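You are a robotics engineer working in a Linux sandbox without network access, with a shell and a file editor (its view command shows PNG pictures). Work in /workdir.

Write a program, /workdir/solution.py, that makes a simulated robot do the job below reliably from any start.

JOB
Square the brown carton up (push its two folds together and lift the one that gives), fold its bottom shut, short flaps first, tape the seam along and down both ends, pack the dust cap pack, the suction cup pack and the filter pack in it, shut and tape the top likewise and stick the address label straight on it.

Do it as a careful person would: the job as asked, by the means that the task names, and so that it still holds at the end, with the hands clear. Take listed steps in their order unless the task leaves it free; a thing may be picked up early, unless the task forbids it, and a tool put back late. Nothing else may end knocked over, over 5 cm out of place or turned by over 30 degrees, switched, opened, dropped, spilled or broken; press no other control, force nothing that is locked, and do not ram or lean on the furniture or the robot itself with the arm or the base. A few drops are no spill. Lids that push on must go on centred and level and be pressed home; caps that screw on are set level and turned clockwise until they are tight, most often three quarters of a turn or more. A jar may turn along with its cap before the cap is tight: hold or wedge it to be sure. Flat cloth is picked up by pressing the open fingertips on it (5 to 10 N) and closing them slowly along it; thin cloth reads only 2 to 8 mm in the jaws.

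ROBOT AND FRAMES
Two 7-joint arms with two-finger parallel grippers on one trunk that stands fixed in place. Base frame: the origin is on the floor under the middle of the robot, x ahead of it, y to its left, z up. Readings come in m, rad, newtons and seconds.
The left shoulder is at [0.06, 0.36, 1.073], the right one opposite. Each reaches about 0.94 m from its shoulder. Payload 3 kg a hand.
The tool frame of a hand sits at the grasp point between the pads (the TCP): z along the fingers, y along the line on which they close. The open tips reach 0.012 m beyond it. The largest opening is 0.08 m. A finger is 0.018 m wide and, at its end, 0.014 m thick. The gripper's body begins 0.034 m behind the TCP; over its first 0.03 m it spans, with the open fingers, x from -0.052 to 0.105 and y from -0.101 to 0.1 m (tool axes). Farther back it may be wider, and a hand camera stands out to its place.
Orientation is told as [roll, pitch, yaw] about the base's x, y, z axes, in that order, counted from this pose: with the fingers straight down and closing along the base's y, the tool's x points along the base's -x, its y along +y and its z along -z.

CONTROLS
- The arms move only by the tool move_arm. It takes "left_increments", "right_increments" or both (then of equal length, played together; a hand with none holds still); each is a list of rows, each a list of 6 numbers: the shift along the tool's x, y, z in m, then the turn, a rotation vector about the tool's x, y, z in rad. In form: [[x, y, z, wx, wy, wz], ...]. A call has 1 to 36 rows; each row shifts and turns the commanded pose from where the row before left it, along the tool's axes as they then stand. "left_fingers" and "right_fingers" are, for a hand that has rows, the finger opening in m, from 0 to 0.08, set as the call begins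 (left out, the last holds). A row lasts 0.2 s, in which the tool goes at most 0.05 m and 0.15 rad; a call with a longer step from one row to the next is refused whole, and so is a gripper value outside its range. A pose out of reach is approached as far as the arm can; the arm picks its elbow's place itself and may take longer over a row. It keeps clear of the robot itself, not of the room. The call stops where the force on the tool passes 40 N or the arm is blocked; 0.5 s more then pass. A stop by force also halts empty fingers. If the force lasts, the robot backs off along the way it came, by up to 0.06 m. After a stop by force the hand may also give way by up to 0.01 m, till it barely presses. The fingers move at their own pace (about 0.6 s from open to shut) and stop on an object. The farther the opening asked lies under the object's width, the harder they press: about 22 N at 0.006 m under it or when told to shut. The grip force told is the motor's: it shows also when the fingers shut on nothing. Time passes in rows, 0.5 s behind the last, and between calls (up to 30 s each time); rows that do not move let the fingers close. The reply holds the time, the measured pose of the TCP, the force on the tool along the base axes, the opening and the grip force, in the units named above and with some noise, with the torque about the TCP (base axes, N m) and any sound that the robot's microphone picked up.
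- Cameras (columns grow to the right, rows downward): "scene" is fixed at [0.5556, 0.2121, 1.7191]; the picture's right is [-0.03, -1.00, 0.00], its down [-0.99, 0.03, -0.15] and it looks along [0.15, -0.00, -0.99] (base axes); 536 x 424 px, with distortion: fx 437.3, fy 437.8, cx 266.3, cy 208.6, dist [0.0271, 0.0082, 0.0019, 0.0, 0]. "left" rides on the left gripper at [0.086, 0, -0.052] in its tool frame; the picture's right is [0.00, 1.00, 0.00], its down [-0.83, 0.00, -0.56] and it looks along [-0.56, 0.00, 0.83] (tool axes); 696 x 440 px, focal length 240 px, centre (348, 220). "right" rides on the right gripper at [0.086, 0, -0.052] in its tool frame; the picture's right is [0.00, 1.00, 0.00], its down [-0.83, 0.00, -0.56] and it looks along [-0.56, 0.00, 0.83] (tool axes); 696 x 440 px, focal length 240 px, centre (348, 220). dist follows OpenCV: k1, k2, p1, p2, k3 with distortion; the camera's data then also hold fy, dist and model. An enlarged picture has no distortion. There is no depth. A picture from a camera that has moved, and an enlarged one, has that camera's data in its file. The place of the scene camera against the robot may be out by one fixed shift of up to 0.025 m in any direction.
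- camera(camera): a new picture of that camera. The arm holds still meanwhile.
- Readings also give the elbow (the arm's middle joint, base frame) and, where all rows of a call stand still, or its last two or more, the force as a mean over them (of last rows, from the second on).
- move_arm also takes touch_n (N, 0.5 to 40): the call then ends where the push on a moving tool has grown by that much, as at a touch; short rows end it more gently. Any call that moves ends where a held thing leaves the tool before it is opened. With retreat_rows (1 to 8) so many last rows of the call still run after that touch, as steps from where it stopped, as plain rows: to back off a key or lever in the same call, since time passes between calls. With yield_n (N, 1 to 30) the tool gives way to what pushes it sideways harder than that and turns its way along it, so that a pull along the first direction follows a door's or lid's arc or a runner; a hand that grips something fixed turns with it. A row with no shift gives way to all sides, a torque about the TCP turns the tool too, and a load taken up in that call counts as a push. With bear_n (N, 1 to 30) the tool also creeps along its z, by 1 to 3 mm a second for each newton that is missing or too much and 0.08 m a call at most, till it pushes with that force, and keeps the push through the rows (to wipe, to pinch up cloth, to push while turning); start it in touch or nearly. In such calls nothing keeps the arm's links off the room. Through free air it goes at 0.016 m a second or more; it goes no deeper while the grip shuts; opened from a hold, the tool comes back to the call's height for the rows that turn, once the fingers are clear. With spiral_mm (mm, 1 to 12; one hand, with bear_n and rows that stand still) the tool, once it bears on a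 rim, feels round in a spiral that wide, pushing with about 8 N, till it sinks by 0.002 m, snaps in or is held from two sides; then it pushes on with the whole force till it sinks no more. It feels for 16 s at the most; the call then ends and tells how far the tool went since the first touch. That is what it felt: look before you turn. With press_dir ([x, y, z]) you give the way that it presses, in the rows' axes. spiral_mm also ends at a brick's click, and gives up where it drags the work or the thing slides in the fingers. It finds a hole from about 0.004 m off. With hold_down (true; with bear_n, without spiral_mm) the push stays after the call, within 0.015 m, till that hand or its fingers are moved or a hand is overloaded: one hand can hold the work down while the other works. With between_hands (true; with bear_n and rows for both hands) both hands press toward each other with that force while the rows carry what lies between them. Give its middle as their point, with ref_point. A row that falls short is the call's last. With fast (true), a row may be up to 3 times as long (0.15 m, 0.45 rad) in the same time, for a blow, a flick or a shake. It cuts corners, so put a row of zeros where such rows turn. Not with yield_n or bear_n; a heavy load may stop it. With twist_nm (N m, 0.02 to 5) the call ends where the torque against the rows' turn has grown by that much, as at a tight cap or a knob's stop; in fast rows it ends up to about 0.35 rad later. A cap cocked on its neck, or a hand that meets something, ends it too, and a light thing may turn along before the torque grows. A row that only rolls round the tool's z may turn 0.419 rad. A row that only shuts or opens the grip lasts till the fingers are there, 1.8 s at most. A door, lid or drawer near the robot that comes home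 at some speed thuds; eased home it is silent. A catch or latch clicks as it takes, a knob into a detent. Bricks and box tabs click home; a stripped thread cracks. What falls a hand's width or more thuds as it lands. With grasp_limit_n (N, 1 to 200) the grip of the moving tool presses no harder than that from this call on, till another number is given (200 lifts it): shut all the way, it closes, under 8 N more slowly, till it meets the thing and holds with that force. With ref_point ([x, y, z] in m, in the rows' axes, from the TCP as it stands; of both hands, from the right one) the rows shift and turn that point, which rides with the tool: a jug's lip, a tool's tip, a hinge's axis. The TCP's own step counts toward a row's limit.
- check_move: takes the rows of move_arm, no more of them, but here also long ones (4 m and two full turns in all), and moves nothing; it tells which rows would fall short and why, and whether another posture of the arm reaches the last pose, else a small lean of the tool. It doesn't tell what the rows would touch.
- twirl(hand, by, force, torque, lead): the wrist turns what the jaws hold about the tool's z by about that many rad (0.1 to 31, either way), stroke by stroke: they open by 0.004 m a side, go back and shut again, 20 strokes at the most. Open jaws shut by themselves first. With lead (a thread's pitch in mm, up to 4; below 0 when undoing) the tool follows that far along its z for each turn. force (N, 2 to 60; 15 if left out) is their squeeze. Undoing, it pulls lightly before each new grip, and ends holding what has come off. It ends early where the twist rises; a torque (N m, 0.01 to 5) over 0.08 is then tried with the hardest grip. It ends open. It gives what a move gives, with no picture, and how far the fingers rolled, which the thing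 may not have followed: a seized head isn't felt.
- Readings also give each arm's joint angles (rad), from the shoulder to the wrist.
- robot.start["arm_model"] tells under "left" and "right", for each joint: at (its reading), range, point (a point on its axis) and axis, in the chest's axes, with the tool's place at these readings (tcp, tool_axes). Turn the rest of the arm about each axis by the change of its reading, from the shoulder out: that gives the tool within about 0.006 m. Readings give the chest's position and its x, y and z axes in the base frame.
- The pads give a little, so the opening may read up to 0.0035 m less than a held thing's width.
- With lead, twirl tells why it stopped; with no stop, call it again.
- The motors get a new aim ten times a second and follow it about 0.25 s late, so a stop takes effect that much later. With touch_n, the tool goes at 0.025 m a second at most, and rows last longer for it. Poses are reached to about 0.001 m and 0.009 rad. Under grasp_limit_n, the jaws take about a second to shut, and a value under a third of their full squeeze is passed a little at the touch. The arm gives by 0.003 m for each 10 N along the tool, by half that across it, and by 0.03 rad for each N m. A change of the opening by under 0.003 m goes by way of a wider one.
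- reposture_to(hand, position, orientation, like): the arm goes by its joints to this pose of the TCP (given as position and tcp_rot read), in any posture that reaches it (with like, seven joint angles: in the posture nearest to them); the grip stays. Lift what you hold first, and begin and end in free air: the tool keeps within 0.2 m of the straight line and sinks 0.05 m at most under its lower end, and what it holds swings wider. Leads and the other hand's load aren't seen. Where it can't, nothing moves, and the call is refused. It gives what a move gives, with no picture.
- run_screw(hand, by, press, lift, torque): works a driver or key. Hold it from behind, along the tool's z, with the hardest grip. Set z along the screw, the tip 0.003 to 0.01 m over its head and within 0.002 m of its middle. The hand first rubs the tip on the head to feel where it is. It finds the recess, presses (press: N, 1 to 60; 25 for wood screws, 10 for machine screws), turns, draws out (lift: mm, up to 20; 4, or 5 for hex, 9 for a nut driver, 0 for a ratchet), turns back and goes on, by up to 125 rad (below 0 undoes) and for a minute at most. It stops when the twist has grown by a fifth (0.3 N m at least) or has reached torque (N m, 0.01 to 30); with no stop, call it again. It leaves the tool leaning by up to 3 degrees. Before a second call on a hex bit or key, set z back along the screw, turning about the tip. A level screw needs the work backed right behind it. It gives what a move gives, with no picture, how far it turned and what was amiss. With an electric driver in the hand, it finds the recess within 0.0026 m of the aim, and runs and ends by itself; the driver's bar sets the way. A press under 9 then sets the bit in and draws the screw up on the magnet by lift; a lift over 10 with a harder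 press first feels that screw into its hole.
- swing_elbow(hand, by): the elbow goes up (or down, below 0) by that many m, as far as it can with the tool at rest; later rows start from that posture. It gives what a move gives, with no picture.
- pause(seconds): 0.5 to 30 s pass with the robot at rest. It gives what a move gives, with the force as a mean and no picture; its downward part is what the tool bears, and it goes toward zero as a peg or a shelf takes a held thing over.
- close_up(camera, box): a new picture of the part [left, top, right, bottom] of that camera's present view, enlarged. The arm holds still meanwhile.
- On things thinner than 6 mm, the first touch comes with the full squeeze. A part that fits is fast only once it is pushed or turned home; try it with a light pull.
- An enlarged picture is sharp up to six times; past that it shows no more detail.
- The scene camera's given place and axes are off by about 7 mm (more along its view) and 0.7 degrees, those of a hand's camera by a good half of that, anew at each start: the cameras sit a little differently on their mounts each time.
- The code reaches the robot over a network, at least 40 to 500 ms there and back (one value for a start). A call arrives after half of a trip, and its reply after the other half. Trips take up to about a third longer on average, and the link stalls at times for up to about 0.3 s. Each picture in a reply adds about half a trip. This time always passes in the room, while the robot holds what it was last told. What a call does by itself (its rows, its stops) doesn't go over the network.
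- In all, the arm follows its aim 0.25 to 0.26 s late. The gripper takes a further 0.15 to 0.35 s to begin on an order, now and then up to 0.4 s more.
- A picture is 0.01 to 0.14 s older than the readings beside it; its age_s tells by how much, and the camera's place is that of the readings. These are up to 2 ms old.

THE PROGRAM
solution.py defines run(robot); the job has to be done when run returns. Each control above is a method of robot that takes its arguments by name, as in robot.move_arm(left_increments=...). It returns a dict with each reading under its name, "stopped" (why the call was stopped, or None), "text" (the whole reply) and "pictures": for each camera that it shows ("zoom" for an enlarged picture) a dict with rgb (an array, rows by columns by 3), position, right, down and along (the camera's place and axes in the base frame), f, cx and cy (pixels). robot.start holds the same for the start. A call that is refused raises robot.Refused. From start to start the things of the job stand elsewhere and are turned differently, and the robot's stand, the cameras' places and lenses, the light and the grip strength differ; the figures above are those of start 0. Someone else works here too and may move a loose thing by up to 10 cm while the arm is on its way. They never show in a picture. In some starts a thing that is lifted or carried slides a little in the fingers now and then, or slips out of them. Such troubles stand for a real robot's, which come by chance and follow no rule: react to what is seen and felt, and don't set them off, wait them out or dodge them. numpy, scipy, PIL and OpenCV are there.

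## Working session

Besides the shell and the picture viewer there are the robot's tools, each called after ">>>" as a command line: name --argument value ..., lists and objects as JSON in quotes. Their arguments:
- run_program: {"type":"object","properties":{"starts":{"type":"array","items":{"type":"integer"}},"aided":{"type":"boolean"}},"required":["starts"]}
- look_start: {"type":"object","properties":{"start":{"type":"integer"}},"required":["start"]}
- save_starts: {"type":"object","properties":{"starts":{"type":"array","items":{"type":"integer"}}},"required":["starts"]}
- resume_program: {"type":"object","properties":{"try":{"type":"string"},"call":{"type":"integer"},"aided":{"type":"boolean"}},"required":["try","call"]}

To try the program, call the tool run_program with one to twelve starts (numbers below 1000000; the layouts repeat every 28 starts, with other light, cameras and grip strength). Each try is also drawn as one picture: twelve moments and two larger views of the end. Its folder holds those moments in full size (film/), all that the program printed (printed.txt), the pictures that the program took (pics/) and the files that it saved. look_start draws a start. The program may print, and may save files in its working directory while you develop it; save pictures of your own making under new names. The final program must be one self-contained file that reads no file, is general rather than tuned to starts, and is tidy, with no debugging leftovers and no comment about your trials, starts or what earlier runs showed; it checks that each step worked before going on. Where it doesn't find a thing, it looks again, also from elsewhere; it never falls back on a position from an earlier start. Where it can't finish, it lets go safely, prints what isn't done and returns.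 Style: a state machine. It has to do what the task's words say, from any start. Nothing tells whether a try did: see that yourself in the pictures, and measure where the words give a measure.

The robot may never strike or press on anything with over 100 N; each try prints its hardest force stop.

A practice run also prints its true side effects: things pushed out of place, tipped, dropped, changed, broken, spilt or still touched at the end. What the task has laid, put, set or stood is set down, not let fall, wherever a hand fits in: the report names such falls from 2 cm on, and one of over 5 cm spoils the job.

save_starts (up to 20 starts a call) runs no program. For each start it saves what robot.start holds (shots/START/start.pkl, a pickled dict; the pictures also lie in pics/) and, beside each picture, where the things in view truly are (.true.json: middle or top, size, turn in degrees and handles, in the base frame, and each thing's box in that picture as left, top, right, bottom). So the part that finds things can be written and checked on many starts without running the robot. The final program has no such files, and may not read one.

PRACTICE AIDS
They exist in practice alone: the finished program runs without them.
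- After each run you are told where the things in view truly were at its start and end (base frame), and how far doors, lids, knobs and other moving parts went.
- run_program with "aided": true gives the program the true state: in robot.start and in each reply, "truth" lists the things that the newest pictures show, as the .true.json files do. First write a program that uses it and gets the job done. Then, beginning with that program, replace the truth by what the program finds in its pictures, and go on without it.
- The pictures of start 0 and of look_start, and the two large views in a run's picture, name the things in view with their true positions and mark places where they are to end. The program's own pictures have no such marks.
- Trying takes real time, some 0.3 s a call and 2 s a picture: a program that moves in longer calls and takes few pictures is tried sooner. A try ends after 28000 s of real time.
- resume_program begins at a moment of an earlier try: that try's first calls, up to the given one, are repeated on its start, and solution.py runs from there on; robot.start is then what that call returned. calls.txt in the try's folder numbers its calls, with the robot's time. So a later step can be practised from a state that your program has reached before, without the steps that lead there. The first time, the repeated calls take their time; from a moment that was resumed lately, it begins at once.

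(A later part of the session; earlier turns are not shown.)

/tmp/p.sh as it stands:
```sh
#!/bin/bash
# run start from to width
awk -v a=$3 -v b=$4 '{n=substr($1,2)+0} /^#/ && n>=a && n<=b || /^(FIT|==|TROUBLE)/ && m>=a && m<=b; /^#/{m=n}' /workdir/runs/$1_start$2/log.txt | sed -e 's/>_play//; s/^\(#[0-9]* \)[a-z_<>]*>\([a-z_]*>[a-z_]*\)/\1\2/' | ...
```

>>> run_program --starts '[36,37,38,39,40,41,42,43]' --aided true

```text
start 36: the program ran to its end; ended at 1446 s after 540 calls; force stops 0; side effects: spares carton back bottom is still touched; spares carton front bottom is still touched; picture: runs/100_start36/film.png
truly, at the start (base frame, m): dust cap pack middle [0.68, 0.056, 0.76], turned -109.0 degrees; brown carton inside top [0.675, 0.412, 0.818], turned -70.0 degrees; suction cup pack middle [0.779, 0.084, 0.758], turned 122.0 degrees; filter pack middle [0.683, -0.067, 0.756], turned 144.0 degrees; address label middle [0.913, 0.061, 0.815], turned -85.0 degrees; brown carton left bottom flap middle [0.626, 0.431, 0.748], turned to 0.0 degrees (shut 90.0, open 0.0); brown carton front bottom flap middle [0.634, 0.397, 0.742], turned to 0.0 degrees (shut 90.0, open 0.0); brown carton left wall middle [0.703, 0.459, 0.748], turned to 2.0 degrees (shut 90.0, open 0.0); brown carton back bottom flap middle [0.685, 0.256, 0.751], turned to 0.0 degrees (shut 90.0, open 0.0); brown carton left top flap middle [0.781, 0.487, 0.748], turned to 0.0 degrees (shut 90.0, open 0.0); brown carton back wall middle [0.766, 0.285, 0.751], turned to 178.0 degrees (shut 90.0, open 0.0); brown carton right bottom flap middle [0.7, 0.224, 0.744], turned to -0.0 degrees (shut 90.0, open 0.0); brown carton front top flap middle [0.796, 0.455, 0.742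], turned to 0.0 degrees (shut 90.0, open 0.0); brown carton back top flap middle [0.847, 0.314, 0.751], turned to 0.0 degrees (shut 90.0, open 0.0)
truly, at the end (base frame, m): brown carton middle [0.638, 0.224, 0.864], turned -148.0 degrees; dust cap pack middle [0.614, 0.821, 0.76], turned -170.0 degrees; brown carton inside top [0.678, 0.159, 0.906], turned -148.0 degrees; suction cup pack middle [0.708, 0.891, 0.758], turned -180.0 degrees; filter pack middle [0.627, -0.116, 0.756], turned 179.0 degrees; address label middle [0.913, 0.061, 0.815], turned -85.0 degrees; brown carton left bottom flap middle [0.737, 0.197, 0.908], turned to 90.0 degrees (shut 90.0, open 0.0); brown carton back bottom flap middle [0.693, 0.123, 0.912], turned to 90.3 degrees (shut 90.0, open 0.0); brown carton front bottom flap middle [0.658, 0.192, 0.912], turned to 90.3 degrees (shut 90.0, open 0.0); brown carton left wall middle [0.771, 0.216, 0.864], turned to 87.4 degrees (shut 90.0, open 0.0); brown carton back wall middle [0.713, 0.09, 0.864], turned to 92.6 degrees (shut 90.0, open 0.0); brown carton right bottom flap middle [0.614, 0.117, 0.908], turned to 90.0 degrees (shut 90.0, open 0.0); brown carton left top flap middle [0.771, 0.216, 0.781], turned to 0.0 degrees (shut 90.0, open 0.0); brown carton right wall middle [0.581, 0.098, 0.864], turned to 87.4 degrees (shut 90.0, open 0.0); brown carton front top flap middle [0.638, 0.223, 0.778], turned to 1.2 degrees (shut 90.0, open 0.0); label feeder middle [0.938, 0.064, 0.777], turned -85.0 degrees
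truly, parts that move: brown carton left bottom flap turns from 90 (shut) to 0 (open) degrees: 0 at the start, 0 to 119.4 on the way, 90 at the end; brown carton front bottom flap turns from 90 (shut) to 0 (open) degrees: 0 at the start, 0 to 90.3 on the way, 90.3 at the end; brown carton left wall turns from 90 (shut) to 0 (open) degrees: 2 at the start, 2 to 130.7 on the way, 87.4 at the end; brown carton back bottom flap turns from 90 (shut) to 0 (open) degrees: 0 at the start, 0 to 90.3 on the way, 90.3 at the end; brown carton left top flap turns from 90 (shut) to 0 (open) degrees: 0 at the start, 0 to 0 on the way, 0 at the end; brown carton back wall turns from 90 (shut) to 0 (open) degrees: 178 at the start, 49.4 to 178 on the way, 92.6 at the end; brown carton right bottom flap turns from 90 (shut) to 0 (open) degrees: -0 at the start, -0 to 123 on the way, 90 at the end; brown carton front top flap turns from 90 (shut) to 0 (open) degrees: 0 at the start, -0.2 to 6.8 on the way, 1.2 at the end
; done; 1; calls; 208; ; #18 align_carton: something is in the way of the fingers
p0.24 #212-269 (0.76 0.65 393) y71 t-1>(0.78 0.67 29) y-5 t0; r0.69 #282-303 (0.76 0.60 29) y32 t0>(0.78 0.66 29) y-4 t0; p0.49 #322-380 (0.76 0.67 185) y70 t-1>(0.78 0.66 29) y-5 t0; p0.38 #399-420 (0.76 0.67 244) y72 t-1>(0.78 0.67 29) y-5 t0; r0.61 #433-454 (0.76 0.60 29) y-9 t0>(0.78 0.66 29) y-5 t0; p0.44 #473-540 (0.76 0.67 199) y71 t-1>BAD(0.95 0.65 29) y142 t0

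start 37: the program ran to its end; ended at 1163 s after 444 calls; force stops 0; side effects: spares carton back bottom is still touched; spares carton front bottom is still touched; picture: runs/100_start37/film.png
truly, at the start (base frame, m): dust cap pack middle [0.615, -0.08, 0.76], turned -104.0 degrees; brown carton inside top [0.627, 0.38, 0.818], turned -66.0 degrees; suction cup pack middle [0.669, 0.033, 0.758], turned -137.0 degrees; filter pack middle [0.721, -0.098, 0.756], turned 7.0 degrees; address label middle [0.888, -0.02, 0.815], turned -95.0 degrees; brown carton left bottom flap middle [0.576, 0.395, 0.748], turned to 0.0 degrees (shut 90.0, open 0.0); brown carton front bottom flap middle [0.587, 0.361, 0.742], turned to 0.0 degrees (shut 90.0, open 0.0); brown carton left wall middle [0.651, 0.429, 0.748], turned to 2.0 degrees (shut 90.0, open 0.0); brown carton back bottom flap middle [0.649, 0.225, 0.751], turned to 0.0 degrees (shut 90.0, open 0.0); brown carton left top flap middle [0.726, 0.463, 0.748], turned to 0.0 degrees (shut 90.0, open 0.0); brown carton front top flap middle [0.744, 0.433, 0.742], turned to 0.0 degrees (shut 90.0, open 0.0); brown carton back wall middle [0.727, 0.261, 0.751], turned to 178.0 degrees (shut 90.0, open 0.0); brown carton right bottom flap middle [0.667, 0.194, 0.744], turned to -0.0 degrees (shut 90.0, open 0.0); brown carton back top flap middle [0.806, 0.296, 0.751], turned to 0.0 degrees (shut 90.0, open 0.0)
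truly, at the end (base frame, m): brown carton middle [0.587, 0.261, 0.864], turned -148.0 degrees; dust cap pack middle [0.582, -0.074, 0.76], turned 179.0 degrees; brown carton inside top [0.627, 0.196, 0.906], turned -148.0 degrees; suction cup pack middle [0.579, -0.163, 0.758], turned -180.0 degrees; filter pack middle [0.721, -0.098, 0.756], turned 7.0 degrees; address label middle [0.888, -0.02, 0.815], turned -95.0 degrees; brown carton left bottom flap middle [0.687, 0.234, 0.908], turned to 90.0 degrees (shut 90.0, open 0.0); brown carton back bottom flap middle [0.643, 0.16, 0.912], turned to 90.3 degrees (shut 90.0, open 0.0); brown carton front bottom flap middle [0.607, 0.229, 0.912], turned to 90.3 degrees (shut 90.0, open 0.0); brown carton left wall middle [0.72, 0.253, 0.864], turned to 88.0 degrees (shut 90.0, open 0.0); brown carton back wall middle [0.663, 0.128, 0.864], turned to 92.0 degrees (shut 90.0, open 0.0); brown carton right bottom flap middle [0.563, 0.155, 0.908], turned to 90.0 degrees (shut 90.0, open 0.0); brown carton left top flap middle [0.72, 0.253, 0.781], turned to 0.0 degrees (shut 90.0, open 0.0); brown carton right wall middle [0.53, 0.136, 0.864], turned to 88.0 degrees (shut 90.0, open 0.0); brown carton front top flap middle [0.587, 0.261, 0.778], turned to 1.0 degrees (shut 90.0, open 0.0); brown carton right top flap middle [0.53, 0.136, 0.782], turned to 0.1 degrees (shut 90.0, open 0.0)
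truly, parts that move: brown carton left bottom flap turns from 90 (shut) to 0 (open) degrees: 0 at the start, 0 to 120.6 on the way, 90 at the end; brown carton front bottom flap turns from 90 (shut) to 0 (open) degrees: 0 at the start, 0 to 90.3 on the way, 90.3 at the end; brown carton left wall turns from 90 (shut) to 0 (open) degrees: 2 at the start, 2 to 134.9 on the way, 88 at the end; brown carton back bottom flap turns from 90 (shut) to 0 (open) degrees: 0 at the start, 0 to 90.3 on the way, 90.3 at the end; brown carton left top flap turns from 90 (shut) to 0 (open) degrees: 0 at the start, 0 to 0 on the way, 0 at the end; brown carton front top flap turns from 90 (shut) to 0 (open) degrees: 0 at the start, -0.2 to 6.7 on the way, 1 at the end; brown carton back wall turns from 90 (shut) to 0 (open) degrees: 178 at the start, 45.1 to 178 on the way, 92 at the end; brown carton right bottom flap turns from 90 (shut) to 0 (open) degrees: -0 at the start, -0 to 121 on the way, 90 at the end
; done; 1; calls; 170; 
p0.59 #174-210 (0.72 0.59 49) y76 t90>(0.76 0.67 29) y-13 t0; r0.72 #223-258 (0.68 0.61 49) y46 t90>(0.76 0.67 29) y-13 t0; p0.72 #277-302 (0.77 0.57 29) y70 t0>(0.76 0.67 29) y-13 t0; p0.24 #321-370 (0.73 0.66 391) y71 t-1>(0.76 0.67 29) y-13 t0; r0.6 #383-404 (0.74 0.58 29) y7 t0>(0.76 0.67 29) y-13 t0; p0.69 #423-444 (0.76 0.56 29) y60 t0>(0.76 0.67 29) y-13 t0

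start 38: the program ran to its end; ended at 506 s after 183 calls; force stops 0; side effects: tape gun on the floor; spares carton back bottom is still touched; spares carton front bottom is still touched; picture: runs/100_start38/film.png
truly, at the start (base frame, m): dust cap pack middle [0.645, 0.002, 0.76], turned -34.0 degrees; brown carton inside top [0.602, 0.356, 0.818], turned -89.0 degrees; suction cup pack middle [0.82, -0.082, 0.758], turned 80.0 degrees; filter pack middle [0.662, -0.128, 0.756], turned 153.0 degrees; address label middle [0.866, 0.04, 0.815], turned -85.0 degrees; brown carton front bottom flap middle [0.558, 0.356, 0.742], turned to 0.0 degrees (shut 90.0, open 0.0); brown carton left bottom flap middle [0.561, 0.391, 0.748], turned to 0.0 degrees (shut 90.0, open 0.0); brown carton back bottom flap middle [0.56, 0.206, 0.751], turned to 0.0 degrees (shut 90.0, open 0.0); brown carton left wall middle [0.644, 0.392, 0.748], turned to 2.0 degrees (shut 90.0, open 0.0); brown carton back wall middle [0.646, 0.207, 0.751], turned to 178.0 degrees (shut 90.0, open 0.0); brown carton right wall middle [0.647, 0.172, 0.744], turned to 2.0 degrees (shut 90.0, open 0.0); brown carton left top flap middle [0.726, 0.393, 0.748], turned to 0.0 degrees (shut 90.0, open 0.0); brown carton front top flap middle [0.73, 0.358, 0.742], turned to 0.0 degrees (shut 90.0, open 0.0); brown carton back top flap middle [0.732, 0.208, 0.751], turned to 0.0 degrees (shut 90.0, open 0.0); brown carton right top flap middle [0.729, 0.173, 0.744], turned to -0.0 degrees (shut 90.0, open 0.0)
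truly, at the end (base frame, m): brown carton middle [0.583, 0.257, 0.864], turned -148.0 degrees; dust cap pack middle [0.58, 0.809, 0.76], turned 0.0 degrees; brown carton inside top [0.624, 0.192, 0.906], turned -148.0 degrees; suction cup pack middle [0.82, -0.082, 0.758], turned 80.0 degrees; filter pack middle [0.662, -0.128, 0.756], turned 153.0 degrees; address label middle [0.866, 0.04, 0.815], turned -85.0 degrees; brown carton left bottom flap middle [0.685, 0.231, 0.908], turned to 90.0 degrees (shut 90.0, open 0.0); brown carton back bottom flap middle [0.643, 0.159, 0.912], turned to 90.3 degrees (shut 90.0, open 0.0); brown carton front bottom flap middle [0.603, 0.225, 0.912], turned to 90.3 degrees (shut 90.0, open 0.0); brown carton left wall middle [0.718, 0.251, 0.864], turned to 89.6 degrees (shut 90.0, open 0.0); brown carton back wall middle [0.664, 0.127, 0.864], turned to 90.4 degrees (shut 90.0, open 0.0); brown carton right bottom flap middle [0.561, 0.153, 0.908], turned to 90.0 degrees (shut 90.0, open 0.0); brown carton left top flap middle [0.718, 0.251, 0.781], turned to 0.0 degrees (shut 90.0, open 0.0); brown carton right wall middle [0.529, 0.132, 0.864], turned to 89.6 degrees (shut 90.0, open 0.0); brown carton front top flap middle [0.584, 0.254, 0.778], turned to 4.9 degrees (shut 90.0, open 0.0); brown carton right top flap middle [0.529, 0.133, 0.781], turned to 0.3 degrees (shut 90.0, open 0.0)
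truly, parts that move: brown carton front bottom flap turns from 90 (shut) to 0 (open) degrees: 0 at the start, 0 to 90.3 on the way, 90.3 at the end; brown carton left bottom flap turns from 90 (shut) to 0 (open) degrees: 0 at the start, 0 to 121.1 on the way, 90 at the end; brown carton back bottom flap turns from 90 (shut) to 0 (open) degrees: 0 at the start, 0 to 90.3 on the way, 90.3 at the end; brown carton left wall turns from 90 (shut) to 0 (open) degrees: 2 at the start, 2 to 131 on the way, 89.6 at the end; brown carton back wall turns from 90 (shut) to 0 (open) degrees: 178 at the start, 49 to 178 on the way, 90.4 at the end; brown carton right wall turns from 90 (shut) to 0 (open) degrees: 2 at the start, 2 to 131 on the way, 89.6 at the end; brown carton left top flap turns from 90 (shut) to 0 (open) degrees: 0 at the start, 0 to 0 on the way, 0 at the end; brown carton front top flap turns from 90 (shut) to 0 (open) degrees: 0 at the start, 0 to 6.2 on the way, 4.9 at the end
; done; 1; calls; 147; 
p0.52 #151-183 None>(0.70 0.65 188) y70 t-1

start 39: the program ran to its end; ended at 1229 s after 465 calls; force stops 0; side effects: spares carton back bottom is still touched; spares carton front bottom is still touched; picture: runs/100_start39/film.png
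truly, at the start (base frame, m): dust cap pack middle [0.787, -0.147, 0.76], turned -137.0 degrees; brown carton inside top [0.737, 0.419, 0.818], turned -122.0 degrees; suction cup pack middle [0.691, 0.051, 0.758], turned -174.0 degrees; filter pack middle [0.602, -0.146, 0.756], turned 42.0 degrees; address label middle [0.855, -0.005, 0.815], turned -90.0 degrees; brown carton back bottom flap middle [0.62, 0.315, 0.751], turned to 0.0 degrees (shut 90.0, open 0.0); brown carton right bottom flap middle [0.605, 0.283, 0.744], turned to -0.0 degrees (shut 90.0, open 0.0); brown carton back wall middle [0.693, 0.269, 0.751], turned to 178.0 degrees (shut 90.0, open 0.0); label feeder middle [0.881, -0.005, 0.777], turned -90.0 degrees; brown carton front bottom flap middle [0.699, 0.442, 0.742], turned to 0.0 degrees (shut 90.0, open 0.0); brown carton right wall middle [0.675, 0.239, 0.744], turned to 2.0 degrees (shut 90.0, open 0.0); brown carton left bottom flap middle [0.721, 0.47, 0.748], turned to 0.0 degrees (shut 90.0, open 0.0); brown carton left wall middle [0.791, 0.427, 0.748], turned to 2.0 degrees (shut 90.0, open 0.0); brown carton back top flap middle [0.767, 0.224, 0.751], turned to 0.0 degrees (shut 90.0, open 0.0); brown carton right top flap middle [0.745, 0.196, 0.744], turned to -0.0 degrees (shut 90.0, open 0.0); brown carton front top flap middle [0.846, 0.351, 0.742], turned to 0.0 degrees (shut 90.0, open 0.0)
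truly, at the end (base frame, m): brown carton middle [0.596, 0.267, 0.864], turned -149.0 degrees; dust cap pack middle [0.787, -0.147, 0.76], turned -137.0 degrees; brown carton inside top [0.636, 0.201, 0.906], turned -149.0 degrees; filter pack middle [0.602, -0.146, 0.756], turned 42.0 degrees; address label middle [0.855, -0.005, 0.815], turned -90.0 degrees; brown carton left bottom flap middle [0.695, 0.239, 0.908], turned to 90.0 degrees (shut 90.0, open 0.0); brown carton back bottom flap middle [0.65, 0.165, 0.912], turned to 90.3 degrees (shut 90.0, open 0.0); brown carton front bottom flap middle [0.616, 0.234, 0.912], turned to 90.3 degrees (shut 90.0, open 0.0); brown carton left wall middle [0.729, 0.257, 0.864], turned to 87.5 degrees (shut 90.0, open 0.0); brown carton back wall middle [0.67, 0.132, 0.864], turned to 92.5 degrees (shut 90.0, open 0.0); brown carton right bottom flap middle [0.571, 0.16, 0.908], turned to 90.0 degrees (shut 90.0, open 0.0); brown carton right wall middle [0.537, 0.141, 0.864], turned to 87.5 degrees (shut 90.0, open 0.0); brown carton left top flap middle [0.729, 0.257, 0.781], turned to 0.0 degrees (shut 90.0, open 0.0); brown carton front top flap middle [0.596, 0.266, 0.778], turned to 1.4 degrees (shut 90.0, open 0.0); red tape gun middle [0.811, 0.59, 0.769], turned -12.0 degrees; label feeder middle [0.881, -0.005, 0.777], turned -90.0 degrees
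truly, parts that move: brown carton back bottom flap turns from 90 (shut) to 0 (open) degrees: 0 at the start, -0.8 to 90.3 on the way, 90.3 at the end; brown carton right bottom flap turns from 90 (shut) to 0 (open) degrees: -0 at the start, -0 to 128 on the way, 90 at the end; brown carton back wall turns from 90 (shut) to 0 (open) degrees: 178 at the start, 45.5 to 178 on the way, 92.5 at the end; brown carton front bottom flap turns from 90 (shut) to 0 (open) degrees: 0 at the start, -1.5 to 90.3 on the way, 90.3 at the end; brown carton right wall turns from 90 (shut) to 0 (open) degrees: 2 at the start, 2 to 134.5 on the way, 87.5 at the end; brown carton left bottom flap turns from 90 (shut) to 0 (open) degrees: 0 at the start, 0 to 116.3 on the way, 90 at the end; brown carton left wall turns from 90 (shut) to 0 (open) degrees: 2 at the start, 2 to 134.5 on the way, 87.5 at the end; brown carton back top flap turns from 90 (shut) to 0 (open) degrees: 0 at the start, -0.5 to 5.4 on the way, 0.2 at the end
; done; 1; calls; 191; 
p0.86 #195-216 (0.74 0.57 29) y50 t0>(0.73 0.62 29) y-11 t0; r0.62 #229-276 (0.71 0.62 150) y14 t-1>(0.73 0.62 29) y-10 t0; p0.25 #295-344 (0.71 0.63 389) y66 t-1>(0.73 0.62 29) y-10 t0; p0.77 #363-388 (0.74 0.57 29) y72 t0>(0.73 0.62 29) y-10 t0; r0.97 #401-412 None>(0.83 0.60 29) y-11 t0; p0.79 #444-465 (0.83 0.54 29) y50 t0>(0.81 0.59 29) y-12 t0

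start 40: the program ran to its end; ended at 1084 s after 418 calls; force stops 0; side effects: spares carton back bottom is still touched; spares carton front bottom is still touched; picture: runs/100_start40/film.png
truly, at the start (base frame, m): dust cap pack middle [0.766, -0.114, 0.76], turned -112.0 degrees; brown carton inside top [0.678, 0.38, 0.818], turned -90.0 degrees; suction cup pack middle [0.747, 0.069, 0.758], turned 101.0 degrees; filter pack middle [0.646, -0.03, 0.756], turned 41.0 degrees; address label middle [0.855, -0.005, 0.815], turned -90.0 degrees; brown carton front bottom flap middle [0.634, 0.38, 0.742], turned to 0.0 degrees (shut 90.0, open 0.0); brown carton left bottom flap middle [0.638, 0.415, 0.748], turned to 0.0 degrees (shut 90.0, open 0.0); brown carton back bottom flap middle [0.634, 0.23, 0.751], turned to 0.0 degrees (shut 90.0, open 0.0); brown carton right bottom flap middle [0.638, 0.195, 0.744], turned to -0.0 degrees (shut 90.0, open 0.0); label feeder middle [0.881, -0.005, 0.777], turned -90.0 degrees; brown carton left wall middle [0.72, 0.415, 0.748], turned to 2.0 degrees (shut 90.0, open 0.0); brown carton back wall middle [0.72, 0.23, 0.751], turned to 178.0 degrees (shut 90.0, open 0.0); brown carton right wall middle [0.72, 0.195, 0.744], turned to 2.0 degrees (shut 90.0, open 0.0); brown carton left top flap middle [0.802, 0.415, 0.748], turned to 0.0 degrees (shut 90.0, open 0.0); brown carton front top flap middle [0.806, 0.38, 0.742], turned to 0.0 degrees (shut 90.0, open 0.0); brown carton back top flap middle [0.806, 0.23, 0.751], turned to 0.0 degrees (shut 90.0, open 0.0)
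truly, at the end (base frame, m): brown carton middle [0.581, 0.259, 0.864], turned -148.0 degrees; dust cap pack middle [0.766, -0.114, 0.76], turned -112.0 degrees; brown carton inside top [0.621, 0.194, 0.906], turned -148.0 degrees; suction cup pack middle [0.578, -0.132, 0.758], turned 0.0 degrees; address label middle [0.855, -0.005, 0.815], turned -90.0 degrees; brown carton left bottom flap middle [0.681, 0.233, 0.908], turned to 90.0 degrees (shut 90.0, open 0.0); brown carton back bottom flap middle [0.637, 0.158, 0.912], turned to 90.3 degrees (shut 90.0, open 0.0); brown carton front bottom flap middle [0.601, 0.227, 0.912], turned to 90.3 degrees (shut 90.0, open 0.0); brown carton left wall middle [0.714, 0.252, 0.864], turned to 87.7 degrees (shut 90.0, open 0.0); brown carton back wall middle [0.657, 0.126, 0.864], turned to 92.3 degrees (shut 90.0, open 0.0); brown carton right bottom flap middle [0.557, 0.152, 0.908], turned to 90.0 degrees (shut 90.0, open 0.0); brown carton left top flap middle [0.714, 0.252, 0.781], turned to 0.0 degrees (shut 90.0, open 0.0); brown carton right wall middle [0.524, 0.133, 0.864], turned to 87.7 degrees (shut 90.0, open 0.0); brown carton front top flap middle [0.581, 0.258, 0.778], turned to 1.6 degrees (shut 90.0, open 0.0); red tape gun middle [0.812, 0.598, 0.769], turned -11.0 degrees; label feeder middle [0.881, -0.005, 0.777], turned -90.0 degrees
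truly, parts that move: brown carton front bottom flap turns from 90 (shut) to 0 (open) degrees: 0 at the start, 0 to 90.3 on the way, 90.3 at the end; brown carton left bottom flap turns from 90 (shut) to 0 (open) degrees: 0 at the start, 0 to 123.7 on the way, 90 at the end; brown carton back bottom flap turns from 90 (shut) to 0 (open) degrees: 0 at the start, 0 to 90.3 on the way, 90.3 at the end; brown carton right bottom flap turns from 90 (shut) to 0 (open) degrees: -0 at the start, -0 to 118.1 on the way, 90 at the end; brown carton left wall turns from 90 (shut) to 0 (open) degrees: 2 at the start, 2 to 131.1 on the way, 87.7 at the end; brown carton back wall turns from 90 (shut) to 0 (open) degrees: 178 at the start, 48.9 to 178 on the way, 92.3 at the end; brown carton right wall turns from 90 (shut) to 0 (open) degrees: 2 at the start, 2 to 89 on the way, 87.7 at the end; brown carton left top flap turns from 90 (shut) to 0 (open) degrees: 0 at the start, 0 to 0 on the way, 0 at the end
; done; 1; calls; 159; 
p0.82 #163-184 (0.75 0.57 29) y63 t0>(0.73 0.62 29) y-10 t0; r1.0 #197-208 None>(0.83 0.60 29) y-11 t0; p0.84 #240-261 (0.81 0.57 29) y24 t0>(0.81 0.60 29) y-11 t0; p0.49 #280-330 (0.78 0.61 185) y70 t-1>(0.81 0.60 29) y-11 t0; r0.83 #343-364 (0.80 0.57 29) y40 t0>(0.81 0.60 29) y-11 t0; p0.58 #383-418 (0.79 0.61 172) y66 t-1>(0.81 0.60 29) y-11 t0

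start 41: the program ran to its end; ended at 1218 s after 459 calls; force stops 1, the hardest at 40 N; side effects: spares carton back bottom is still touched; spares carton front bottom is still touched; picture: runs/100_start41/film.png
truly, at the start (base frame, m): dust cap pack middle [0.628, 0.002, 0.76], turned -165.0 degrees; brown carton inside top [0.696, 0.362, 0.818], turned -98.0 degrees; suction cup pack middle [0.733, 0.04, 0.758], turned -101.0 degrees; filter pack middle [0.676, -0.101, 0.756], turned 52.0 degrees; address label middle [0.866, 0.0, 0.815], turned -97.0 degrees; brown carton left bottom flap middle [0.661, 0.402, 0.748], turned to 0.0 degrees (shut 90.0, open 0.0); brown carton front bottom flap middle [0.652, 0.368, 0.742], turned to 0.0 degrees (shut 90.0, open 0.0); brown carton back bottom flap middle [0.631, 0.22, 0.751], turned to 0.0 degrees (shut 90.0, open 0.0); brown carton left wall middle [0.743, 0.391, 0.748], turned to 2.0 degrees (shut 90.0, open 0.0); brown carton right bottom flap middle [0.63, 0.184, 0.744], turned to -0.0 degrees (shut 90.0, open 0.0); red tape gun middle [0.728, 0.599, 0.769], turned 0.0 degrees
truly, at the end (base frame, m): brown carton middle [0.578, 0.249, 0.864], turned -147.0 degrees; dust cap pack middle [0.581, -0.179, 0.76], turned 180.0 degrees; brown carton inside top [0.619, 0.185, 0.906], turned -147.0 degrees; suction cup pack middle [0.582, 0.81, 0.758], turned -91.0 degrees; filter pack middle [0.676, -0.101, 0.756], turned 52.0 degrees; address label middle [0.866, 0.0, 0.815], turned -97.0 degrees; brown carton left bottom flap middle [0.68, 0.224, 0.908], turned to 90.0 degrees (shut 90.0, open 0.0); brown carton back bottom flap middle [0.639, 0.151, 0.912], turned to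 90.3 degrees (shut 90.0, open 0.0); brown carton front bottom flap middle [0.599, 0.217, 0.912], turned to 90.3 degrees (shut 90.0, open 0.0); brown carton left wall middle [0.713, 0.244, 0.864], turned to 89.3 degrees (shut 90.0, open 0.0); brown carton back wall middle [0.659, 0.119, 0.864], turned to 90.7 degrees (shut 90.0, open 0.0); brown carton right bottom flap middle [0.557, 0.144, 0.908], turned to 90.0 degrees (shut 90.0, open 0.0); brown carton left top flap middle [0.713, 0.244, 0.781], turned to 0.0 degrees (shut 90.0, open 0.0); brown carton front top flap middle [0.578, 0.249, 0.778], turned to 1.1 degrees (shut 90.0, open 0.0); brown carton right wall middle [0.524, 0.124, 0.864], turned to 89.3 degrees (shut 90.0, open 0.0); brown carton right top flap middle [0.524, 0.124, 0.782], turned to 0.1 degrees (shut 90.0, open 0.0)
truly, parts that move: brown carton left bottom flap turns from 90 (shut) to 0 (open) degrees: 0 at the start, 0 to 124.8 on the way, 90 at the end; brown carton front bottom flap turns from 90 (shut) to 0 (open) degrees: 0 at the start, 0 to 90.3 on the way, 90.3 at the end; brown carton back bottom flap turns from 90 (shut) to 0 (open) degrees: 0 at the start, 0 to 90.3 on the way, 90.3 at the end; brown carton left wall turns from 90 (shut) to 0 (open) degrees: 2 at the start, 2 to 134.5 on the way, 89.3 at the end; brown carton right bottom flap turns from 90 (shut) to 0 (open) degrees: -0 at the start, -0 to 112.2 on the way, 90 at the end; brown carton right wall turns from 90 (shut) to 0 (open) degrees: 2 at the start, 2 to 134.5 on the way, 89.3 at the end; brown carton back wall turns from 90 (shut) to 0 (open) degrees: 178 at the start, 45.5 to 178 on the way, 90.7 at the end; brown carton left top flap turns from 90 (shut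) to 0 (open) degrees: 0 at the start, 0 to 0 on the way, 0 at the end
; done; 1; calls; 164; 
p0.35 #168-202 (0.70 0.60 280) y74 t-1>(0.73 0.60 29) y0 t0; r0.54 #215-236 (0.70 0.51 29) y21 t0>(0.73 0.60 29) y0 t0; p0.32 #255-304 (0.70 0.60 316) y64 t-1>(0.73 0.60 29) y0 t0; p0.31 #323-357 (0.70 0.60 318) y74 t-1>(0.73 0.60 29) y0 t0; r0.6 #370-391 (0.73 0.48 29) y36 t0>(0.72 0.60 29) y0 t0; p0.27 #410-459 (0.70 0.60 393) y74 t-1>(0.73 0.60 29) y0 t0

start 42: the program ran to its end; ended at 1255 s after 450 calls; force stops 0; side effects: spares carton back bottom is still touched; spares carton front bottom is still touched; picture: runs/100_start42/film.png
truly, at the start (base frame, m): dust cap pack middle [0.61, -0.114, 0.76], turned 82.0 degrees; brown carton inside top [0.604, 0.367, 0.818], turned -90.0 degrees; suction cup pack middle [0.69, 0.046, 0.758], turned -116.0 degrees; filter pack middle [0.74, -0.109, 0.756], turned -84.0 degrees; address label middle [0.881, -0.023, 0.815], turned -114.0 degrees; brown carton left bottom flap middle [0.564, 0.402, 0.748], turned to 0.0 degrees (shut 90.0, open 0.0); brown carton front bottom flap middle [0.56, 0.367, 0.742], turned to 0.0 degrees (shut 90.0, open 0.0); brown carton left wall middle [0.646, 0.402, 0.748], turned to 2.0 degrees (shut 90.0, open 0.0); brown carton back bottom flap middle [0.56, 0.217, 0.751], turned to 0.0 degrees (shut 90.0, open 0.0); brown carton right bottom flap middle [0.564, 0.182, 0.744], turned to -0.0 degrees (shut 90.0, open 0.0); brown carton back wall middle [0.646, 0.217, 0.751], turned to 178.0 degrees (shut 90.0, open 0.0); brown carton left top flap middle [0.729, 0.402, 0.748], turned to 0.0 degrees (shut 90.0, open 0.0); brown carton right wall middle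 [0.646, 0.182, 0.744], turned to 2.0 degrees (shut 90.0, open 0.0); brown carton front top flap middle [0.733, 0.367, 0.742], turned to 0.0 degrees (shut 90.0, open 0.0); brown carton back top flap middle [0.733, 0.217, 0.751], turned to 0.0 degrees (shut 90.0, open 0.0); brown carton right top flap middle [0.729, 0.182, 0.744], turned to -0.0 degrees (shut 90.0, open 0.0)
truly, at the end (base frame, m): brown carton middle [0.582, 0.258, 0.864], turned -148.0 degrees; dust cap pack middle [0.61, -0.114, 0.76], turned 82.0 degrees; brown carton inside top [0.623, 0.193, 0.906], turned -148.0 degrees; suction cup pack middle [0.578, 0.85, 0.758], turned 180.0 degrees; filter pack middle [0.74, -0.109, 0.756], turned -84.0 degrees; address label middle [0.881, -0.023, 0.815], turned -114.0 degrees; brown carton left bottom flap middle [0.683, 0.232, 0.908], turned to 90.0 degrees (shut 90.0, open 0.0); brown carton back bottom flap middle [0.64, 0.158, 0.912], turned to 90.3 degrees (shut 90.0, open 0.0); brown carton front bottom flap middle [0.602, 0.226, 0.912], turned to 90.3 degrees (shut 90.0, open 0.0); brown carton left wall middle [0.716, 0.251, 0.864], turned to 88.2 degrees (shut 90.0, open 0.0); brown carton back wall middle [0.66, 0.126, 0.864], turned to 91.8 degrees (shut 90.0, open 0.0); brown carton right bottom flap middle [0.559, 0.152, 0.908], turned to 90.0 degrees (shut 90.0, open 0.0); brown carton left top flap middle [0.716, 0.251, 0.781], turned to 0.0 degrees (shut 90.0, open 0.0); brown carton right wall middle [0.526, 0.132, 0.864], turned to 88.2 degrees (shut 90.0, open 0.0); brown carton front top flap middle [0.582, 0.258, 0.778], turned to 0.8 degrees (shut 90.0, open 0.0); brown carton right top flap middle [0.526, 0.133, 0.782], turned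 to 0.1 degrees (shut 90.0, open 0.0)
truly, parts that move: brown carton left bottom flap turns from 90 (shut) to 0 (open) degrees: 0 at the start, 0 to 119.6 on the way, 90 at the end; brown carton front bottom flap turns from 90 (shut) to 0 (open) degrees: 0 at the start, 0 to 90.3 on the way, 90.3 at the end; brown carton left wall turns from 90 (shut) to 0 (open) degrees: 2 at the start, 2 to 134.7 on the way, 88.2 at the end; brown carton back bottom flap turns from 90 (shut) to 0 (open) degrees: 0 at the start, 0 to 90.3 on the way, 90.3 at the end; brown carton right bottom flap turns from 90 (shut) to 0 (open) degrees: -0 at the start, -0 to 116.6 on the way, 90 at the end; brown carton back wall turns from 90 (shut) to 0 (open) degrees: 178 at the start, 45.3 to 178 on the way, 91.8 at the end; brown carton left top flap turns from 90 (shut) to 0 (open) degrees: 0 at the start, 0 to 0 on the way, 0 at the end; brown carton right wall turns from 90 (shut) to 0 (open) degrees: 2 at the start, 2 to 134.7 on the way, 88.2 at the end
; done; 1; calls; 147; 
p0.12 #151-171 (0.70 0.57 395) y69 t-1>(0.75 0.67 29) y-26 t0; r0.98 #184-215 (0.80 0.59 29) y80 t0>(0.74 0.67 29) y-26 t0; p0.6 #234-280 (0.76 0.58 49) y102 t90>(0.74 0.67 29) y-25 t0; p0.36 #299-348 (0.72 0.68 316) y69 t-1>(0.75 0.67 29) y-25 t0; r0.5 #361-382 (0.70 0.61 29) y-38 t0>(0.74 0.67 29) y-26 t0; p0.35 #401-450 (0.73 0.68 316) y69 t-1>(0.74 0.67 29) y-25 t0

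start 43: the program ran to its end; ended at 1296 s after 475 calls; force stops 0; side effects: spares carton back bottom is still touched; spares carton front bottom is still touched; picture: runs/100_start43/film.png
truly, at the start (base frame, m): dust cap pack middle [0.624, 0.045, 0.76], turned 63.0 degrees; brown carton inside top [0.678, 0.38, 0.818], turned -90.0 degrees; suction cup pack middle [0.772, 0.07, 0.758], turned -77.0 degrees; filter pack middle [0.597, -0.084, 0.756], turned 128.0 degrees; address label middle [0.855, -0.005, 0.815], turned -90.0 degrees; brown carton left bottom flap middle [0.638, 0.415, 0.748], turned to 0.0 degrees (shut 90.0, open 0.0); brown carton front bottom flap middle [0.634, 0.38, 0.742], turned to 0.0 degrees (shut 90.0, open 0.0); brown carton right bottom flap middle [0.638, 0.195, 0.744], turned to -0.0 degrees (shut 90.0, open 0.0); brown carton back bottom flap middle [0.634, 0.23, 0.751], turned to 0.0 degrees (shut 90.0, open 0.0); brown carton right wall middle [0.72, 0.195, 0.744], turned to 2.0 degrees (shut 90.0, open 0.0); label feeder middle [0.881, -0.005, 0.777], turned -90.0 degrees; brown carton back wall middle [0.72, 0.23, 0.751], turned to 178.0 degrees (shut 90.0, open 0.0); brown carton left wall middle [0.72, 0.415, 0.748], turned to 2.0 degrees (shut 90.0, open 0.0); brown carton back top flap middle [0.806, 0.23, 0.751], turned to 0.0 degrees (shut 90.0, open 0.0)
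truly, at the end (base frame, m): brown carton middle [0.596, 0.267, 0.864], turned -149.0 degrees; dust cap pack middle [0.582, 0.929, 0.76], turned 0.0 degrees; brown carton inside top [0.636, 0.201, 0.906], turned -149.0 degrees; suction cup pack middle [0.582, 0.807, 0.758], turned -91.0 degrees; filter pack middle [0.581, -0.075, 0.756], turned -179.0 degrees; address label middle [0.855, -0.005, 0.815], turned -90.0 degrees; brown carton left bottom flap middle [0.696, 0.239, 0.908], turned to 90.0 degrees (shut 90.0, open 0.0); brown carton front bottom flap middle [0.616, 0.234, 0.912], turned to 90.3 degrees (shut 90.0, open 0.0); brown carton back bottom flap middle [0.651, 0.165, 0.912], turned to 90.3 degrees (shut 90.0, open 0.0); brown carton left wall middle [0.729, 0.258, 0.864], turned to 87.4 degrees (shut 90.0, open 0.0); brown carton back wall middle [0.671, 0.132, 0.864], turned to 92.6 degrees (shut 90.0, open 0.0); brown carton right bottom flap middle [0.571, 0.16, 0.908], turned to 90.0 degrees (shut 90.0, open 0.0); brown carton right wall middle [0.538, 0.141, 0.864], turned to 87.4 degrees (shut 90.0, open 0.0); brown carton left top flap middle [0.729, 0.258, 0.781], turned to 0.0 degrees (shut 90.0, open 0.0); brown carton front top flap middle [0.597, 0.266, 0.778], turned to 1.0 degrees (shut 90.0, open 0.0); brown carton right top flap middle [0.538, 0.141, 0.781], turned to 0.0 degrees (shut 90.0, open 0.0)
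truly, parts that move: brown carton left bottom flap turns from 90 (shut) to 0 (open) degrees: 0 at the start, 0 to 112.1 on the way, 90 at the end; brown carton front bottom flap turns from 90 (shut) to 0 (open) degrees: 0 at the start, 0 to 90.3 on the way, 90.3 at the end; brown carton right bottom flap turns from 90 (shut) to 0 (open) degrees: -0 at the start, -0 to 125.6 on the way, 90 at the end; brown carton back bottom flap turns from 90 (shut) to 0 (open) degrees: 0 at the start, 0 to 90.3 on the way, 90.3 at the end; brown carton right wall turns from 90 (shut) to 0 (open) degrees: 2 at the start, 2 to 133.7 on the way, 87.4 at the end; brown carton back wall turns from 90 (shut) to 0 (open) degrees: 178 at the start, 46.3 to 178 on the way, 92.6 at the end; brown carton left wall turns from 90 (shut) to 0 (open) degrees: 2 at the start, 2 to 133.7 on the way, 87.4 at the end; brown carton back top flap turns from 90 (shut) to 0 (open) degrees: 0 at the start, -2.8 to 3 on the way, 0.2 at the end
; done; 1; calls; 168; 
p0.66 #172-215 (0.63 0.52 49) y69 t90>(0.73 0.62 29) y-11 t0; r0.53 #228-249 (0.70 0.51 29) y13 t0>(0.73 0.62 29) y-11 t0; p0.16 #268-300 (0.71 0.57 387) y72 t-1>(0.74 0.62 29) y-11 t0; p0.46 #319-373 (0.71 0.63 192) y70 t-1>(0.73 0.62 29) y-10 t0; r0.65 #386-407 (0.72 0.54 29) y49 t0>(0.73 0.62 29) y-10 t0; p0.1 #426-475 (0.71 0.54 393) y73 t-1>(0.73 0.62 29) y-11 t0
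```

```bash
cd /workdir; for s in 36 37 38 39 40 41 42 43; do awk '/^DROP at/{d=$0; f=1} /^FIT.*gun_in/ && f{print substr(d,8,60), "|", substr($0,5); f=0}' runs/100_start$s/log.txt | sed 's/cpu.*roll/roll/; s/gun_in//; s/  */ /g' | cut -c1-125; done; /tmp/p.sh 100 39 401 412 130 | grep "FIT\|TROU";  /tmp/p.sh 100 36 473 500 130 | grep "FIT\|TROU\|REACH"; grep -h STOP runs/100_start41/log.txt | grep -v dropped | cut -c1-200
```

```text
 [0.762 0.638 1.174] z [ 0.51 -0.851 -0.124] | #219 2 [0.715 0.671] 47.5 [0.52] roll 180 tilt -1 err [-40.3 26.5 -23.5]
 [0.724 0.64 0.889] z [ 0.28 -0.66 -0.698] | #290 2 [0.754 0.603] 32.3 [0.62] roll 0 tilt 0 err [-1.4 1.3 0.3]
 [0.762 0.651 0.966] z [ 0.475 -0.825 -0.306] | #330 2 [0.586 0.646] 24.9 [0.31] roll 180 tilt -1 err [-173.8 -22.1 -45.1]
 [0.765 0.661 1.025] z [ 0.503 -0.848 -0.169] | #407 2 [0.804 0.523] 43.4 [0.6] roll 0 tilt -1 err [ 44.4 -147.2 -28.6]
 [0.723 0.649 0.886] z [ 0.219 -0.587 -0.779] | #441 2 [0.757 0.604] -9.5 [0.61] roll 0 tilt 0 err [-0.3 1.1 -0.5]
 [0.761 0.659 0.981] z [ 0.492 -0.843 -0.218] | #481 2 [0.952 0.65 ] 142.5 [0.47] roll 0 tilt -1 err [196.5 -21.1 71.5]
 [0.731 0.65 0.94 ] z [ 0.422 -0.767 -0.484] | #182 2 [0.723 0.583] 76.4 [0.55] roll -90 tilt 90 err [-1.7 -7.5 0.4]
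 [0.7 0.65 0.889] z [ 0.246 -0.686 -0.685] | #231 2 [0.673 0.604] 46.2 [0.6] roll -90 tilt 90 err [-3.1 -2.2 0.2]
 [0.726 0.643 0.903] z [ 0.349 -0.681 -0.644] | #285 2 [0.767 0.572] 71.3 [0.6] roll 0 tilt 0 err [-0.6 1.1 1.3]
 [0.738 0.65 1.172] z [ 0.511 -0.85 -0.128] | #328 2 [0.689 0.643] 52.6 [0.47] roll 180 tilt -1 err [-42.8 -13.3 -18.4]
 [0.696 0.657 0.89 ] z [ 0.159 -0.601 -0.783] | #391 2 [0.742 0.582] 6.4 [0.55] roll 0 tilt 0 err [ 0.7 0.8 -0.6]
 [0.725 0.645 0.913] z [ 0.363 -0.709 -0.605] | #431 2 [0.757 0.562] 60.5 [0.6] roll 0 tilt 0 err [0.3 0.6 0.5]
 [0.702 0.635 0.964] z [ 0.467 -0.812 -0.349] | #159 2 [0.554 0.749] -90.2 [0.27] roll -90 tilt -1 err [-145.3 96.1 19.8]
 [0.693 0.59 0.858] z [ 0.221 -0.551 -0.805] | #203 2 [0.734 0.57 ] 50.6 [0.59] roll 0 tilt 0 err [-3. -0.3 0.6]
 [0.675 0.605 0.89 ] z [ 0.195 -0.624 -0.756] | #237 2 [0.753 0.422] 12.4 [0.44] roll 180 tilt -1 err [ 40.8 -203.2 -1.6]
 [0.716 0.617 1.172] z [ 0.495 -0.852 -0.167] | #302 2 [0.641 0.588] 46.8 [0.42] roll 180 tilt -1 err [-70.9 -38.4 -19.2]
 [0.696 0.594 0.887] z [ 0.294 -0.64 -0.71 ] | #371 2 [0.736 0.569] 72.3 [0.56] roll 0 tilt 0 err [-4. -0.9 0.3]
 [0.687 0.603 0.918] z [ 0.388 -0.837 -0.387] | #418 1 [0.833 0.6 ] -11.4 [0.63] roll 0 tilt 0 err [-1.7 0.1 -0.4]
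 [0.769 0.562 0.876] z [ 0.27 -0.608 -0.746] | #452 2 [0.825 0.54 ] 50.1 [0.58] roll 0 tilt 0 err [-4.9 -0.9 0.1]
 [0.692 0.593 0.866] z [ 0.266 -0.571 -0.777] | #171 2 [0.742 0.578] 63.8 [0.59] roll 0 tilt 0 err [-6.1 2.5 0.8]
 [0.692 0.604 0.935] z [ 0.433 -0.842 -0.322] | #214 1 [0.82 0.605] -11.0 [0.62] roll 0 tilt 0 err [-5.7 2.1 -0. ]
 [0.769 0.569 0.855] z [ 0.236 -0.544 -0.805] | #248 2 [0.803 0.575] 24.4 [0.61] roll 0 tilt 0 err [-5.5 3. 0.4]
 [0.786 0.589 0.964] z [ 0.479 -0.821 -0.311] | #288 2 [0.649 0.583] 68.9 [0.5] roll 180 tilt -1 err [-135.3 -25.2 -1.1]
 [0.753 0.578 0.882] z [ 0.324 -0.75 -0.577] | #351 2 [0.789 0.571] 41.1 [0.61] roll 0 tilt 0 err [-6.2 3.3 1.1]
 [0.785 0.583 0.947] z [ 0.441 -0.783 -0.44 ] | #391 2 [0.652 0.491] 58.7 [0.54] roll -90 tilt -1 err [-134.6 -117.5 -7.3]
 [0.71 0.593 1.059] z [ 0.523 -0.836 -0.165] | #175 2 [0.654 0.471] 70.9 [0.51] roll -90 tilt -1 err [ -47.6 -131.2 -3.1]
 [0.667 0.58 0.891] z [ 0.217 -0.515 -0.829] | #223 2 [0.701 0.512] 20.9 [0.58] roll 0 tilt 0 err [ 1.3 1.3 -0.1]
 [0.71 0.593 1.096] z [ 0.517 -0.84 -0.163] | #262 2 [0.605 0.616] 33.6 [0.41] roll 180 tilt -1 err [-99.3 17.3 -30.4]
 [0.712 0.593 1.099] z [ 0.521 -0.837 -0.166] | #330 2 [0.61 0.484] 58.9 [0.53] roll -90 tilt -1 err [ -93.5 -120.1 -15.1]
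 [0.669 0.577 0.889] z [ 0.261 -0.568 -0.781] | #378 2 [0.729 0.482] 36.2 [0.58] roll 0 tilt 0 err [0.5 0.9 0.2]
 [0.71 0.593 1.174] z [ 0.512 -0.843 -0.161] | #417 2 [0.676 0.597] 60.2 [0.41] roll 180 tilt -1 err [-27.9 -4.5 -13.8]
 [0.711 0.573 1.175] z [ 0.539 -0.84 0.056] | #158 2 [0.598 0.451] -34.6 [0.56] roll 0 tilt -1 err [-103.2 -121.2 76.4]
 [0.704 0.651 0.899] z [ 0.34 -0.827 -0.447] | #192 2 [0.792 0.596] 80.8 [0.57] roll 0 tilt 0 err [-3.2 0.8 0.8]
 [0.723 0.657 0.941] z [ 0.464 -0.776 -0.427] | #242 2 [0.756 0.568] 101.6 [0.53] roll -90 tilt 90 err [-0.1 -9.3 -0.4]
 [0.728 0.668 1.097] z [ 0.517 -0.838 -0.176] | #306 2 [0.693 0.651] 48.0 [0.5] roll 180 tilt -1 err [-32. -28.2 -21. ]
 [0.68 0.678 0.891] z [-0.02 -0.521 -0.853] | #369 2 [0.703 0.614] -38.4 [0.59] roll 0 tilt 0 err [-0.2 -0.6 -0.4]
 [0.73 0.673 1.097] z [ 0.514 -0.839 -0.18 ] | #408 2 [0.716 0.657] 44.8 [0.51] roll 180 tilt -1 err [-10.6 -26.9 -24.2]
 [0.704 0.598 0.925] z [ 0.38 -0.732 -0.566] | #180 2 [0.622 0.511] 69.8 [0.53] roll -90 tilt 90 err [-4.4 -5.4 0.8]
 [0.669 0.611 0.89 ] z [ 0.125 -0.541 -0.831] | #236 2 [0.696 0.506] 13.2 [0.59] roll 0 tilt 0 err [-2.6 0.2 0.2]
 [0.719 0.572 1.17 ] z [ 0.511 -0.859 0.005] | #275 2 [0.799 0.573] 39.6 [0.34] roll -90 tilt -1 err [ 89.1 3.1 -32.4]
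 [0.713 0.612 0.974] z [ 0.484 -0.834 -0.266] | #327 2 [0.597 0.581] 66.3 [0.47] roll 180 tilt -1 err [-114.2 -47.8 -3.7]
 [0.671 0.604 0.89 ] z [ 0.215 -0.643 -0.735] | #394 2 [0.721 0.54 ] 49.0 [0.59] roll 0 tilt 0 err [-3. -0.5 -0. ]
 [0.718 0.548 1.174] z [ 0.512 -0.854 0.088] | #433 2 [0.579 0.512] 23.4 [0.38] roll 180 tilt -1 err [-129.5 -29. -49.6]
TROUBLE #401 fetch_gun dropped
FIT #405 handle_in [32.9 -0.   3.7] -3.3  true [-68.7  -2.4  -1.9] -0.6
TROUBLE #473 return_gun dropped
FIT #481 gun_in  2 [0.952 0.65 ] 142.5 [0.47] cpu 22.2 guess [184.  25. 143.] roll 0 tilt -1 err [196.5 -21.1  71.5]
FIT #484 gun_in  1 [0.95  0.653] 144.1 [0.4] cpu 0.7 guess [-3.  3.  2.] roll 0 tilt -1 err [193.8 -18.3  73.1]
#487 grip_gun_from_above>grip_gun touch=8 L(357 270 -51) F(-0.4 0.1 -0.3) g60.0 R(42 -6 65) F(-0.1 -1.0 11.3) g49.7 REACH (row 6: 
#488 grip_gun_from_above>grip_gun touch=8 L(357 270 -51) F(0.3 1.2 -0.6) g60.0 R(42 -6 65) F(-1.2 -0.2 13.1) g49.7 REACH (row 1: t
#489 grip_gun_from_above>grip_gun touch=8 L(357 270 -51) F(0.4 -0.6 -1.0) g60.0 R(42 -6 65) F(-1.2 0.3 12.8) g49.7 REACH (row 1: t
#494 grip_gun_from_above>grip_gun touch=8 L(358 270 -51) F(1.3 0.7 -0.2) g60.0 R(41 -6 65) F(0.9 -0.9 12.1) g49.8 REACH (row 1: th
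#495 grip_gun_from_above>grip_gun touch=8 L(358 271 -51) F(-0.6 -0.1 0.3) g60.0 R(41 -6 65) F(0.5 0.3 12.0) g49.8 REACH (row 1: th
TROUBLE #495 right_fallen_gun a pose was out of reach
#67 square_carton>push_open>lift L(628 384 896) F(0.6 3.3 1.1) g79.8 STOP stopped in row 4 (right hand): the force on the tool passed its limit 
```

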